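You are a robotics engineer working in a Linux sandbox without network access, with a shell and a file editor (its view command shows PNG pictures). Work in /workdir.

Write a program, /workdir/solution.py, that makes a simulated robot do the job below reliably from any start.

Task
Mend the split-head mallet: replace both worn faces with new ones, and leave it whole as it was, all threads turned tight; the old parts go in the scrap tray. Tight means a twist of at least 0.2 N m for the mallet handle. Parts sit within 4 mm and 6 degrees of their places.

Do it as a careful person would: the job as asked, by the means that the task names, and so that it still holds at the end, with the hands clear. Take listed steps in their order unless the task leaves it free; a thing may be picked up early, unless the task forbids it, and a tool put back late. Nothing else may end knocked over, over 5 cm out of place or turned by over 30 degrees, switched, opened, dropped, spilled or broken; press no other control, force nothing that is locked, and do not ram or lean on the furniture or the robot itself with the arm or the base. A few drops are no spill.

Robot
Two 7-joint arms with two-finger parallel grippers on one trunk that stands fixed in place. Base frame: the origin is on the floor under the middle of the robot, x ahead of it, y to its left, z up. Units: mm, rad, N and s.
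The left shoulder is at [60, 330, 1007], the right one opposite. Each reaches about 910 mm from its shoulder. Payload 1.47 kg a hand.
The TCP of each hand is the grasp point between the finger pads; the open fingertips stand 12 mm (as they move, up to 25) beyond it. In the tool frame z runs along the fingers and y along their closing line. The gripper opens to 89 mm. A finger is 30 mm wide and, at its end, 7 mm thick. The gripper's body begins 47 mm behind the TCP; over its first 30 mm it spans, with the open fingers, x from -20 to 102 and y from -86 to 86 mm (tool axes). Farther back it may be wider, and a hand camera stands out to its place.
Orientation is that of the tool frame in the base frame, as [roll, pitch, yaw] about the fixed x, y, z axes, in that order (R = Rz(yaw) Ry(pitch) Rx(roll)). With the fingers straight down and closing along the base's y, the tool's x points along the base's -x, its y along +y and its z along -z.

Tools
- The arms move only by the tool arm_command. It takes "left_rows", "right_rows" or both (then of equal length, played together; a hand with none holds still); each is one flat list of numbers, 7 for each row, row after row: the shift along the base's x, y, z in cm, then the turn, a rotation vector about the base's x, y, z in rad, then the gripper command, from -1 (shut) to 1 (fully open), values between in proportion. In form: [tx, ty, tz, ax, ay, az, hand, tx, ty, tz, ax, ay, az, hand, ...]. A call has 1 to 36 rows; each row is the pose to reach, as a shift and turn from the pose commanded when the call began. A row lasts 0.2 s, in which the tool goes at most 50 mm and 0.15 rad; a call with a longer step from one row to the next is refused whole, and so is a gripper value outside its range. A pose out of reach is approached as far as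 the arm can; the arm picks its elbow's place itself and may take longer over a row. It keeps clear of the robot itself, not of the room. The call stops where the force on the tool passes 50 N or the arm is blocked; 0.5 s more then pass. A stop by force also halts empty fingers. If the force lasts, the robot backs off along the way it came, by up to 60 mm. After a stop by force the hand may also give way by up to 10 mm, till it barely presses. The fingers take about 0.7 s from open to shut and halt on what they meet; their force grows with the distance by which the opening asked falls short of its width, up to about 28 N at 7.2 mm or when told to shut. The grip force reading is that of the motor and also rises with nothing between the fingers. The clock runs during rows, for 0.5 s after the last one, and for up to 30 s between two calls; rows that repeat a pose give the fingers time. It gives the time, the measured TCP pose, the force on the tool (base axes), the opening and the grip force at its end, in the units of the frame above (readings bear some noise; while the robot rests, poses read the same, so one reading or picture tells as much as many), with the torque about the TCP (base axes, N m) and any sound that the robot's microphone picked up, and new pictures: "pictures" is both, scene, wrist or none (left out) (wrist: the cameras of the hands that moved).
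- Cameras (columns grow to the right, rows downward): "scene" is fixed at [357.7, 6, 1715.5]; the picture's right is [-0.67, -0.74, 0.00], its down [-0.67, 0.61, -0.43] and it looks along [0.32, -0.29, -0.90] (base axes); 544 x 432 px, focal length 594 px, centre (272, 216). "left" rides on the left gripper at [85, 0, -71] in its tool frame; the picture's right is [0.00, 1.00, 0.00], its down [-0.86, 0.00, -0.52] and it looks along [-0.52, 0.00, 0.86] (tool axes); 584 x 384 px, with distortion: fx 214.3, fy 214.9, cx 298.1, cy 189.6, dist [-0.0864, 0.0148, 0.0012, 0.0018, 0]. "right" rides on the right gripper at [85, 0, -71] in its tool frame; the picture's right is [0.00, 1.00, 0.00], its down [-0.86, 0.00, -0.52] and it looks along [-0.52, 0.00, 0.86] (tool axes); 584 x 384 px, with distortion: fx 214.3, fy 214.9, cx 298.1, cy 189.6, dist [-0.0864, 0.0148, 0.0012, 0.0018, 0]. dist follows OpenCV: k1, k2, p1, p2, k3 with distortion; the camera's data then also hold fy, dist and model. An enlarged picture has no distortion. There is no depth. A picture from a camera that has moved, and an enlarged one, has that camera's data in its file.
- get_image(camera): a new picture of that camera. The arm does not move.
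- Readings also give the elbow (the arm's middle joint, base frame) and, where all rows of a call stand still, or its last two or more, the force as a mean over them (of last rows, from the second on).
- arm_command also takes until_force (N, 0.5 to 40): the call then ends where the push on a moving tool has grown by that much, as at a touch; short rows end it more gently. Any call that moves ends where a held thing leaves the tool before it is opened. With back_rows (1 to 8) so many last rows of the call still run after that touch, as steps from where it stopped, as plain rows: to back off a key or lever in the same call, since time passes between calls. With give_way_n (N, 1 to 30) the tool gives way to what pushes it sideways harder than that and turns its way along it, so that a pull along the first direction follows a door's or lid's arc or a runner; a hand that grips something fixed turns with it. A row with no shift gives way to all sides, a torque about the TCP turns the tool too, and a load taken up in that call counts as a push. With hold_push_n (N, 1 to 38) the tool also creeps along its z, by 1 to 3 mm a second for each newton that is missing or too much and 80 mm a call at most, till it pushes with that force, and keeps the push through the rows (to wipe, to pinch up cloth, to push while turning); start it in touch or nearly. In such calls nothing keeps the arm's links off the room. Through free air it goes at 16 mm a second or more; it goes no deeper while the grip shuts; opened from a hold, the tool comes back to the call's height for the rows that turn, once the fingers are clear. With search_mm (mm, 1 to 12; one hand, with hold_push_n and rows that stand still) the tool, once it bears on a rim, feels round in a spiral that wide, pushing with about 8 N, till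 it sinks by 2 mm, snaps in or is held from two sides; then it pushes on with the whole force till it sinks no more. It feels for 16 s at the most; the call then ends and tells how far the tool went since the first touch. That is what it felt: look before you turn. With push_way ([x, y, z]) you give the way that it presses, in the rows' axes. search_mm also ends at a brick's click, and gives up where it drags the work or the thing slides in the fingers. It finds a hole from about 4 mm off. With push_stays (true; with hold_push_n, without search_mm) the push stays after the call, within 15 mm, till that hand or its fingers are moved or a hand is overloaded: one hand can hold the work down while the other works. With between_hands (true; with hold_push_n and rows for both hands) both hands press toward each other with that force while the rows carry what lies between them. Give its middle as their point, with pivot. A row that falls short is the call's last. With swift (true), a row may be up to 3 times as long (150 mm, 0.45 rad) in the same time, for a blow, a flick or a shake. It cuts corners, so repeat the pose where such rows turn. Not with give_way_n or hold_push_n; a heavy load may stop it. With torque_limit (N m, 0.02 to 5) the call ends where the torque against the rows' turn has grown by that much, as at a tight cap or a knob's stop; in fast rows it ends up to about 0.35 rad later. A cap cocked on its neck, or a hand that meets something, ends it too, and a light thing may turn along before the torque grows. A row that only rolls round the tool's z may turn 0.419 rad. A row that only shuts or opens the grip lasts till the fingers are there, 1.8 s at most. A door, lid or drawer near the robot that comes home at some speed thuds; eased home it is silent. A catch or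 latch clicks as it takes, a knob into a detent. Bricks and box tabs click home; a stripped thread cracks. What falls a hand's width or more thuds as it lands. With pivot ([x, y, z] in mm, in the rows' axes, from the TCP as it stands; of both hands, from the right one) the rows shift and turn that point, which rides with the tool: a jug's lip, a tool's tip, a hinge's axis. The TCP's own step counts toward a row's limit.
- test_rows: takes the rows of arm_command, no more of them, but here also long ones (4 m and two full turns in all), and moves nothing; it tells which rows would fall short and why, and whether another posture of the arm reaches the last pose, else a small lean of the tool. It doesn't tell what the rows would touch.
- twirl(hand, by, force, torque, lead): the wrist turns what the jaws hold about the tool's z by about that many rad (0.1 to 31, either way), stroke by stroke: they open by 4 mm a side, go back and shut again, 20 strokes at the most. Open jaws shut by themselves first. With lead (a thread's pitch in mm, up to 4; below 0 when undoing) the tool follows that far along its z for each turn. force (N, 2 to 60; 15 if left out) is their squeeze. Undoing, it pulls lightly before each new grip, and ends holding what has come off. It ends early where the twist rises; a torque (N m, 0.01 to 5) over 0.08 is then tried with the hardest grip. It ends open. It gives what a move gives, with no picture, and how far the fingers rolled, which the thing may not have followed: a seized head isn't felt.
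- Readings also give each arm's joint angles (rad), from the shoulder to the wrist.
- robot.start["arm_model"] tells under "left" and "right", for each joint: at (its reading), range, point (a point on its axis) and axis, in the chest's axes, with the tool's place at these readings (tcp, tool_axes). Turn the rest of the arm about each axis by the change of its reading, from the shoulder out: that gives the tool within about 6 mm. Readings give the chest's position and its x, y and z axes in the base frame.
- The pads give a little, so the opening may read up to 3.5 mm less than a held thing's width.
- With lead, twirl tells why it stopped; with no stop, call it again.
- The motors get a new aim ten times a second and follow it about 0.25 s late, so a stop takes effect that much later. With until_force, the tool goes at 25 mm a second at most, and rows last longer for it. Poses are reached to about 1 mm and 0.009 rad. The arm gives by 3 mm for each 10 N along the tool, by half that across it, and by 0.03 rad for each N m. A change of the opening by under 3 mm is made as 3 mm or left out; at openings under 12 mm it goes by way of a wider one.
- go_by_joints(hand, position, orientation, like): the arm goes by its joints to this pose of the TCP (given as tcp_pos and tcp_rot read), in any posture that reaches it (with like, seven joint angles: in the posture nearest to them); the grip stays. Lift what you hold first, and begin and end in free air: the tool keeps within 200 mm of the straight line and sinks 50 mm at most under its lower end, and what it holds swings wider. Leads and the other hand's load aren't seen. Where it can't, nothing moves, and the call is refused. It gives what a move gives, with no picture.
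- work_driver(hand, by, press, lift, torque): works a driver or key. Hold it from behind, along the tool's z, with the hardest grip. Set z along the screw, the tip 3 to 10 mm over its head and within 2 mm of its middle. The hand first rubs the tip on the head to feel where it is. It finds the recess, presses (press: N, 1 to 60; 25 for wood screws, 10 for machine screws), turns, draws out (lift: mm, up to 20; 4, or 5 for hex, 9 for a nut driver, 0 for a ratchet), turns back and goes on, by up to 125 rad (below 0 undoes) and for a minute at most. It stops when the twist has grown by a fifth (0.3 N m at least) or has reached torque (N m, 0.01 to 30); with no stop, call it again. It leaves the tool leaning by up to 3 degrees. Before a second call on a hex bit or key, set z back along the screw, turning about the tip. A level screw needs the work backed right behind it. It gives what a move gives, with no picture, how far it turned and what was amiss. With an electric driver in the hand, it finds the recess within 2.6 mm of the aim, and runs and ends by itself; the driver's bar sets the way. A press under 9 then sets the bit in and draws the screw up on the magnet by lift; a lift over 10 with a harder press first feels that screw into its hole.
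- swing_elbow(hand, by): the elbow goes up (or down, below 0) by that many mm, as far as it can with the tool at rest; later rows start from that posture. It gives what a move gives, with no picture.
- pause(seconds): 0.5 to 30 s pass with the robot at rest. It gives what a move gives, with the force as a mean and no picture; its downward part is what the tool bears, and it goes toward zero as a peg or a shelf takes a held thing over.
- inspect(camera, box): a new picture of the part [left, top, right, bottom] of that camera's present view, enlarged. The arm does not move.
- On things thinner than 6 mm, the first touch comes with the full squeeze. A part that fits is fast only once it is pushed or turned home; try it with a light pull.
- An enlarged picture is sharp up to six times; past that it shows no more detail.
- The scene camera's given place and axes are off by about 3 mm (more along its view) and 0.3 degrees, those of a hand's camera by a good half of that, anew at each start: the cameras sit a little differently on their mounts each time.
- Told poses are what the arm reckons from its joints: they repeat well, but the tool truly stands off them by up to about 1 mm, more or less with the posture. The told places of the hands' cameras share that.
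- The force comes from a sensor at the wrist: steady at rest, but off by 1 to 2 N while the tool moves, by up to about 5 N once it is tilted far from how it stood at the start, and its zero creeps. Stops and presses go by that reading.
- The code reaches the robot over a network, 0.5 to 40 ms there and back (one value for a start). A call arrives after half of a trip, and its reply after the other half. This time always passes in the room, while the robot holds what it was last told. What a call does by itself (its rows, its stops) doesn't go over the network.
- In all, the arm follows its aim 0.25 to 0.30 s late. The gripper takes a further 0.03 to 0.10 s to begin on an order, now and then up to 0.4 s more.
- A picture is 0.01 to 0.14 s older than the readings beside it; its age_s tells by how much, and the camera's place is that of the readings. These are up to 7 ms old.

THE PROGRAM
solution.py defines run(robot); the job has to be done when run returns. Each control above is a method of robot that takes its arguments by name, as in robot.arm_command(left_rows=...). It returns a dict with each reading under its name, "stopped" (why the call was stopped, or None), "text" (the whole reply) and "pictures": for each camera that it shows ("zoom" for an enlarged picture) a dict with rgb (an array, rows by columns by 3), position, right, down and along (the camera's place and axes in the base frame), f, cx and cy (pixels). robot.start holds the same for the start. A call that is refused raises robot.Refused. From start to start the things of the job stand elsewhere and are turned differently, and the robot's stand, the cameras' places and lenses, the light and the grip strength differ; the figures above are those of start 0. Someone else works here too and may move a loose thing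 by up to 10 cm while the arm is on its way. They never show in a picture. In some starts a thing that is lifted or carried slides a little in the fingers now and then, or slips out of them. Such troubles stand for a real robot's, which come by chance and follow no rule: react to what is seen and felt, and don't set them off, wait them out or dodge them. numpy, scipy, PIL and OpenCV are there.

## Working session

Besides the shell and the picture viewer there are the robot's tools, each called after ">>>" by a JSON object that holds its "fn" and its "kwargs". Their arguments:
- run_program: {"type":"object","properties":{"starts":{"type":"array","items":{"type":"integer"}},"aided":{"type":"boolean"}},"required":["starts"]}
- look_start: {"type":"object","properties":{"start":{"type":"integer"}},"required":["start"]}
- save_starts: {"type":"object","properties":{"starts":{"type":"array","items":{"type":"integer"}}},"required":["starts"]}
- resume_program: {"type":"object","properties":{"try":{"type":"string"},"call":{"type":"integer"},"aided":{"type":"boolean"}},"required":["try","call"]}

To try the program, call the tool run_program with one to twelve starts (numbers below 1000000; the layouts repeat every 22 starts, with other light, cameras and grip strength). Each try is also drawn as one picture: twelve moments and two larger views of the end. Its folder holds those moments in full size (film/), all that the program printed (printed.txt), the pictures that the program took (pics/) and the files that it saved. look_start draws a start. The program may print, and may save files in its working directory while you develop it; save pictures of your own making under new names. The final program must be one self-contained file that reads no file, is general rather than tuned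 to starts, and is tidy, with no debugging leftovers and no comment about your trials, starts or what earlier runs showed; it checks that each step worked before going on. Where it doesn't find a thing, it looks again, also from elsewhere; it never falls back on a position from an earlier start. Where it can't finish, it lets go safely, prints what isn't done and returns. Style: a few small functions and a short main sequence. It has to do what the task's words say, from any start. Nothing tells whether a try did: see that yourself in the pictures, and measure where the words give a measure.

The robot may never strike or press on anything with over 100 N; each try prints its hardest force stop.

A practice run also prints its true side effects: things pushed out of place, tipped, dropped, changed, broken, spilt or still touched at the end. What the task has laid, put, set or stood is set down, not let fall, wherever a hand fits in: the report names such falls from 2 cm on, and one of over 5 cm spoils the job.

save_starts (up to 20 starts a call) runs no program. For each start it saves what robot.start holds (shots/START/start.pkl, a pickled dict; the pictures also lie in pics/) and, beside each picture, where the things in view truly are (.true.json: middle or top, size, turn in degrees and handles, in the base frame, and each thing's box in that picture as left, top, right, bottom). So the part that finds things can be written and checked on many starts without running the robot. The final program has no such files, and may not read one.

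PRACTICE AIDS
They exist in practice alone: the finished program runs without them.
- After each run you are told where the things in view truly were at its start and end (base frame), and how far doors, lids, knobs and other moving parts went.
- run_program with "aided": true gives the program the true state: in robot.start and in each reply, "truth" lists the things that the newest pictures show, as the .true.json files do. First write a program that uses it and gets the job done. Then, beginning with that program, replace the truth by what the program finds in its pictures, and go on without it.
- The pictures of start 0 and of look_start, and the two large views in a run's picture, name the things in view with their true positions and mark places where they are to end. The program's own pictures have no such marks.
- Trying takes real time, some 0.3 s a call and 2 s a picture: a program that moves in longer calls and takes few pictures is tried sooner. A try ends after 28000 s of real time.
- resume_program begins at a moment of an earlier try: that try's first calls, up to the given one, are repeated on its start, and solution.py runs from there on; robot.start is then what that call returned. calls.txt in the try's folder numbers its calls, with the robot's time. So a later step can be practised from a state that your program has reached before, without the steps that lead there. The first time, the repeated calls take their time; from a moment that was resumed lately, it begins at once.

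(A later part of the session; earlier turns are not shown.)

>>> {"fn": "run_program", "kwargs": {"starts": [109,110,111,112,113,114,115,119], "aided": true}}

```text
start 109: the program ran to its end; ended at 542 s after 363 calls; force stops 0; side effects: sm handle is still touched; sm worn2 was dropped, not set down; picture: runs/027_start109/film.png
truly, at the start (base frame, mm): new face middle [751.0, -499.0, 757.0], turned -128.0 degrees; new face middle [683.0, -466.0, 757.0], turned -165.0 degrees; mallet jaw middle [705.0, -230.0, 793.0], turned -90.0 degrees; mallet handle middle [705.0, -230.0, 917.0], turned -90.0 degrees; worn face middle [705.0, -195.0, 776.0], turned -177.0 degrees; worn face middle [705.0, -265.0, 776.0], turned -165.0 degrees; scrap top [674.0, -22.0, 744.0], turned -98.0 degrees; scrap tray middle [674.0, -22.0, 753.0], turned -98.0 degrees; nail set middle [684.0, 116.0, 756.0], turned -90.0 degrees
truly, at the end (base frame, mm): new face middle [751.0, -499.0, 757.0], turned -128.0 degrees; new face middle [683.0, -466.0, 757.0], turned -165.0 degrees; mallet jaw middle [628.0, -231.0, 757.0], turned -88.0 degrees; mallet handle middle [589.0, 207.0, 935.0], turned -15.0 degrees; worn face middle [702.0, -149.0, 757.0], turned -103.0 degrees; worn face middle [656.0, -230.0, 791.0], turned 139.0 degrees; scrap top [674.0, -22.0, 744.0], turned -98.0 degrees; nail set middle [684.0, 116.0, 756.0], turned -90.0 degrees; green curved claw hammer middle [690.0, 214.0, 751.0], turned -90.0 degrees; mallet crown middle [705.0, -230.0, 787.0], turned -89.0 degrees; yellow tack hammer middle [678.0, 348.0, 748.0], turned -90.0 degrees; mallet leaflet middle [837.0, -235.0, 890.0], turned -88.0 degrees; hammer peg middle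 [622.0, 461.0, 782.0], turned -90.0 degrees; hammer peg middle [664.0, 461.0, 782.0], turned -90.0 degrees; scrap tray middle [674.0, -22.0, 753.0], turned -98.0 degrees; hammer peg middle [706.0, 461.0, 782.0], turned -90.0 degrees
FAILED a worn face is not to be seen

start 110: the program ran to its end; ended at 587 s after 393 calls; force stops 0; side effects: sm handle is still touched; sm worn2 was dropped, not set down; picture: runs/027_start110/film.png
truly, at the start (base frame, mm): new face middle [646.0, -349.0, 757.0], turned 94.0 degrees; new face middle [729.0, -348.0, 757.0], turned -165.0 degrees; mallet jaw middle [705.0, -230.0, 793.0], turned -90.0 degrees; mallet handle middle [705.0, -230.0, 917.0], turned -90.0 degrees; worn face middle [705.0, -195.0, 776.0], turned -177.0 degrees; worn face middle [705.0, -265.0, 776.0], turned -165.0 degrees; scrap top [671.0, -41.0, 744.0], turned -63.0 degrees
truly, at the end (base frame, mm): new face middle [646.0, -349.0, 757.0], turned 94.0 degrees; new face middle [729.0, -348.0, 757.0], turned -165.0 degrees; mallet jaw middle [628.0, -230.0, 757.0], turned -89.0 degrees; mallet handle middle [590.0, 208.0, 935.0], turned -23.0 degrees; worn face middle [688.0, -66.0, 763.0], turned 117.0 degrees; worn face middle [772.0, -87.0, 759.0], turned 2.0 degrees; scrap top [671.0, -41.0, 744.0], turned -63.0 degrees; nail set middle [684.0, 116.0, 756.0], turned -90.0 degrees; green curved claw hammer middle [690.0, 214.0, 751.0], turned -90.0 degrees; mallet crown middle [705.0, -230.0, 787.0], turned -90.0 degrees; yellow tack hammer middle [678.0, 348.0, 748.0], turned -90.0 degrees; hammer peg middle [622.0, 461.0, 782.0], turned -90.0 degrees; hammer peg middle [664.0, 461.0, 782.0], turned -90.0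 degrees; mallet leaflet middle [839.0, -193.0, 890.0], turned -89.0 degrees; hammer peg middle [706.0, 461.0, 782.0], turned -90.0 degrees; scrap tray middle [671.0, -41.0, 753.0], turned -63.0 degrees
FAILED a worn face is not to be seen

start 111: the program ran to its end; ended at 675 s after 452 calls; force stops 0; side effects: sm handle is still touched; picture: runs/027_start111/film.png
truly, at the start (base frame, mm): new face middle [643.0, -323.0, 757.0], turned -84.0 degrees; new face middle [745.0, -448.0, 757.0], turned -139.0 degrees; mallet jaw middle [705.0, -180.0, 793.0], turned -90.0 degrees; mallet handle middle [705.0, -180.0, 917.0], turned -90.0 degrees; worn face middle [705.0, -145.0, 776.0], turned -177.0 degrees; worn face middle [705.0, -215.0, 776.0], turned -165.0 degrees; scrap top [657.0, 3.0, 744.0], turned -55.0 degrees
truly, at the end (base frame, mm): new face middle [643.0, -323.0, 757.0], turned -84.0 degrees; new face middle [745.0, -448.0, 757.0], turned -139.0 degrees; mallet jaw middle [629.0, -180.0, 757.0], turned -89.0 degrees; mallet handle middle [590.0, 257.0, 935.0], turned -8.0 degrees; worn face middle [673.0, -27.0, 763.0], turned 35.0 degrees; worn face middle [798.0, -465.0, 759.0], turned 103.0 degrees; scrap top [657.0, 3.0, 744.0], turned -55.0 degrees; nail set middle [684.0, 166.0, 756.0], turned -90.0 degrees; green curved claw hammer middle [690.0, 264.0, 751.0], turned -90.0 degrees; mallet crown middle [705.0, -180.0, 787.0], turned -90.0 degrees; yellow tack hammer middle [678.0, 398.0, 748.0], turned -90.0 degrees; mallet leaflet middle [846.0, -180.0, 890.0], turned -90.0 degrees; hammer peg middle [622.0, 511.0, 782.0], turned -90.0 degrees; hammer peg middle [664.0, 511.0, 782.0], turned -90.0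 degrees; hammer peg middle [706.0, 511.0, 782.0], turned -90.0 degrees; scrap tray middle [657.0, 3.0, 753.0], turned -55.0 degrees
FAILED a worn face is not to be seen

start 112: the program ran to its end; ended at 677 s after 466 calls; force stops 0; side effects: sm handle is still touched; picture: runs/027_start112/film.png
truly, at the start (base frame, mm): new face middle [622.0, -335.0, 757.0], turned 52.0 degrees; new face middle [742.0, -412.0, 757.0], turned -75.0 degrees; mallet jaw middle [705.0, -230.0, 793.0], turned -90.0 degrees; mallet handle middle [705.0, -230.0, 917.0], turned -90.0 degrees; worn face middle [705.0, -195.0, 776.0], turned -177.0 degrees; worn face middle [705.0, -265.0, 776.0], turned -165.0 degrees; scrap top [678.0, -79.0, 744.0], turned -95.0 degrees
truly, at the end (base frame, mm): new face middle [622.0, -335.0, 757.0], turned 52.0 degrees; new face middle [742.0, -412.0, 757.0], turned -75.0 degrees; mallet jaw middle [628.0, -230.0, 757.0], turned -88.0 degrees; mallet handle middle [590.0, 206.0, 935.0], turned -10.0 degrees; worn face middle [761.0, -70.0, 759.0], turned -97.0 degrees; worn face middle [674.0, -110.0, 763.0], turned -4.0 degrees; scrap top [678.0, -78.0, 744.0], turned -95.0 degrees; nail set middle [684.0, 116.0, 756.0], turned -90.0 degrees; green curved claw hammer middle [690.0, 214.0, 751.0], turned -90.0 degrees; mallet crown middle [704.0, -230.0, 787.0], turned -90.0 degrees; mallet leaflet middle [831.0, -252.0, 890.0], turned -90.0 degrees; yellow tack hammer middle [678.0, 348.0, 748.0], turned -90.0 degrees; hammer peg middle [622.0, 461.0, 782.0], turned -90.0 degrees; hammer peg middle [664.0, 461.0, 782.0], turned -90.0 degrees; hammer peg middle [706.0, 461.0, 782.0], turned -90.0 degrees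; hammer peg middle [748.0, 461.0, 782.0], turned -90.0 degrees
FAILED a worn face is not to be seen

start 113: the program ran to its end; ended at 620 s after 429 calls; force stops 0; side effects: sm handle is still touched; picture: runs/027_start113/film.png
truly, at the start (base frame, mm): new face middle [726.0, -366.0, 757.0], turned -29.0 degrees; new face middle [608.0, -405.0, 757.0], turned 8.0 degrees; mallet jaw middle [705.0, -230.0, 793.0], turned -90.0 degrees; mallet handle middle [705.0, -230.0, 917.0], turned -90.0 degrees; worn face middle [705.0, -195.0, 776.0], turned -177.0 degrees; worn face middle [705.0, -265.0, 776.0], turned -165.0 degrees; scrap top [652.0, -62.0, 744.0], turned -176.0 degrees
truly, at the end (base frame, mm): new face middle [726.0, -366.0, 757.0], turned -29.0 degrees; new face middle [608.0, -405.0, 757.0], turned 8.0 degrees; mallet jaw middle [629.0, -230.0, 757.0], turned -88.0 degrees; mallet handle middle [589.0, 207.0, 935.0], turned -15.0 degrees; worn face middle [700.0, -126.0, 757.0], turned -80.0 degrees; worn face middle [625.0, -60.0, 763.0], turned -87.0 degrees; scrap top [652.0, -61.0, 744.0], turned -176.0 degrees; nail set middle [684.0, 116.0, 756.0], turned -90.0 degrees; green curved claw hammer middle [690.0, 214.0, 751.0], turned -90.0 degrees; mallet crown middle [705.0, -230.0, 787.0], turned -90.0 degrees; yellow tack hammer middle [678.0, 348.0, 748.0], turned -90.0 degrees; mallet leaflet middle [846.0, -230.0, 890.0], turned -90.0 degrees; hammer peg middle [622.0, 461.0, 782.0], turned -90.0 degrees; hammer peg middle [664.0, 461.0, 782.0], turned -90.0 degrees; hammer peg middle [706.0, 461.0, 782.0], turned -90.0 degrees; scrap tray middle [652.0, -61.0, 753.0], turned -176.0 degrees
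FAILED a worn face is not to be seen

start 114: the program ran to its end; ended at 633 s after 438 calls; force stops 0; side effects: sm handle is still touched; sm worn1 was dropped, not set down; picture: runs/027_start114/film.png
truly, at the start (base frame, mm): new face middle [617.0, -523.0, 757.0], turned 68.0 degrees; new face middle [734.0, -372.0, 757.0], turned -96.0 degrees; mallet jaw middle [705.0, -230.0, 793.0], turned -90.0 degrees; mallet handle middle [705.0, -230.0, 917.0], turned -90.0 degrees; worn face middle [705.0, -195.0, 776.0], turned -177.0 degrees; worn face middle [705.0, -265.0, 776.0], turned -165.0 degrees; scrap top [666.0, -30.0, 744.0], turned -65.0 degrees
truly, at the end (base frame, mm): new face middle [617.0, -523.0, 757.0], turned 68.0 degrees; new face middle [734.0, -372.0, 757.0], turned -96.0 degrees; mallet jaw middle [631.0, -230.0, 757.0], turned -89.0 degrees; mallet handle middle [590.0, 211.0, 934.0], turned -17.0 degrees; worn face middle [623.0, -167.0, 759.0], turned -167.0 degrees; worn face middle [695.0, -345.0, 757.0], turned 87.0 degrees; scrap top [666.0, -30.0, 744.0], turned -65.0 degrees; nail set middle [684.0, 116.0, 756.0], turned -90.0 degrees; green curved claw hammer middle [690.0, 214.0, 751.0], turned -90.0 degrees; mallet crown middle [705.0, -230.0, 787.0], turned -90.0 degrees; yellow tack hammer middle [678.0, 348.0, 748.0], turned -90.0 degrees; hammer peg middle [622.0, 461.0, 782.0], turned -90.0 degrees; hammer peg middle [664.0, 461.0, 782.0], turned -90.0 degrees; scrap tray middle [666.0, -30.0, 753.0], turned -65.0 degrees; hammer peg middle [706.0, 461.0, 782.0], turned -90.0 degrees; mallet leaflet middle [839.0, -147.0, 890.0], turned -89.0 degrees
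FAILED a worn face is not to be seen

start 115: the program ran to its end; ended at 665 s after 431 calls; force stops 0; side effects: sm handle is still touched; picture: runs/027_start115/film.png
truly, at the start (base frame, mm): new face middle [700.0, -354.0, 757.0], turned 141.0 degrees; new face middle [663.0, -238.0, 757.0], turned 57.0 degrees; mallet jaw middle [705.0, -130.0, 793.0], turned -90.0 degrees; mallet handle middle [705.0, -130.0, 917.0], turned -90.0 degrees; worn face middle [705.0, -95.0, 776.0], turned -177.0 degrees; worn face middle [705.0, -165.0, 776.0], turned -165.0 degrees; scrap top [646.0, 59.0, 744.0], turned -50.0 degrees
truly, at the end (base frame, mm): new face middle [700.0, -354.0, 757.0], turned 141.0 degrees; new face middle [663.0, -238.0, 757.0], turned 57.0 degrees; mallet jaw middle [628.0, -130.0, 757.0], turned -89.0 degrees; mallet handle middle [591.0, 308.0, 936.0], turned -14.0 degrees; worn face middle [696.0, -50.0, 763.0], turned -47.0 degrees; worn face middle [667.0, 32.0, 763.0], turned 41.0 degrees; scrap top [646.0, 59.0, 744.0], turned -50.0 degrees; nail set middle [684.0, 216.0, 756.0], turned -90.0 degrees; green curved claw hammer middle [690.0, 314.0, 751.0], turned -90.0 degrees; mallet crown middle [705.0, -130.0, 787.0], turned -89.0 degrees; mallet leaflet middle [842.0, -201.0, 890.0], turned -89.0 degrees; yellow tack hammer middle [678.0, 448.0, 748.0], turned -90.0 degrees; hammer peg middle [622.0, 561.0, 782.0], turned -90.0 degrees; hammer peg middle [664.0, 561.0, 782.0], turned -90.0 degrees; scrap tray middle [646.0, 59.0, 753.0], turned -50.0 degrees; hammer peg middle [706.0, 561.0, 782.0], turned -90.0 degrees
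FAILED a worn face is not to be seen

start 119: the program ran to its end; ended at 563 s after 368 calls; force stops 0; side effects: sm handle is still touched; picture: runs/027_start119/film.png
truly, at the start (base frame, mm): new face middle [725.0, -551.0, 757.0], turned -36.0 degrees; new face middle [675.0, -412.0, 757.0], turned -24.0 degrees; mallet jaw middle [705.0, -230.0, 793.0], turned -90.0 degrees; mallet handle middle [705.0, -230.0, 917.0], turned -90.0 degrees; worn face middle [705.0, -195.0, 776.0], turned -177.0 degrees; worn face middle [705.0, -265.0, 776.0], turned -165.0 degrees; scrap top [628.0, -18.0, 744.0], turned -116.0 degrees
truly, at the end (base frame, mm): new face middle [725.0, -551.0, 757.0], turned -36.0 degrees; new face middle [675.0, -412.0, 757.0], turned -24.0 degrees; mallet jaw middle [630.0, -230.0, 757.0], turned -89.0 degrees; mallet handle middle [589.0, 207.0, 935.0], turned -16.0 degrees; worn face middle [672.0, -112.0, 759.0], turned 1.0 degrees; worn face middle [610.0, -44.0, 763.0], turned -25.0 degrees; scrap top [628.0, -18.0, 744.0], turned -116.0 degrees; nail set middle [684.0, 116.0, 756.0], turned -90.0 degrees; green curved claw hammer middle [690.0, 214.0, 751.0], turned -90.0 degrees; mallet crown middle [706.0, -230.0, 787.0], turned -90.0 degrees; yellow tack hammer middle [678.0, 348.0, 748.0], turned -90.0 degrees; scrap tray middle [628.0, -18.0, 753.0], turned -116.0 degrees; mallet leaflet middle [846.0, -230.0, 890.0], turned -90.0 degrees; hammer peg middle [622.0, 461.0, 782.0], turned -90.0 degrees; hammer peg middle [664.0, 461.0, 782.0], turned -90.0 degrees; hammer peg middle [706.0, 461.0, 782.0], turned -90.0 degrees
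FAILED a worn face is not to be seen
```

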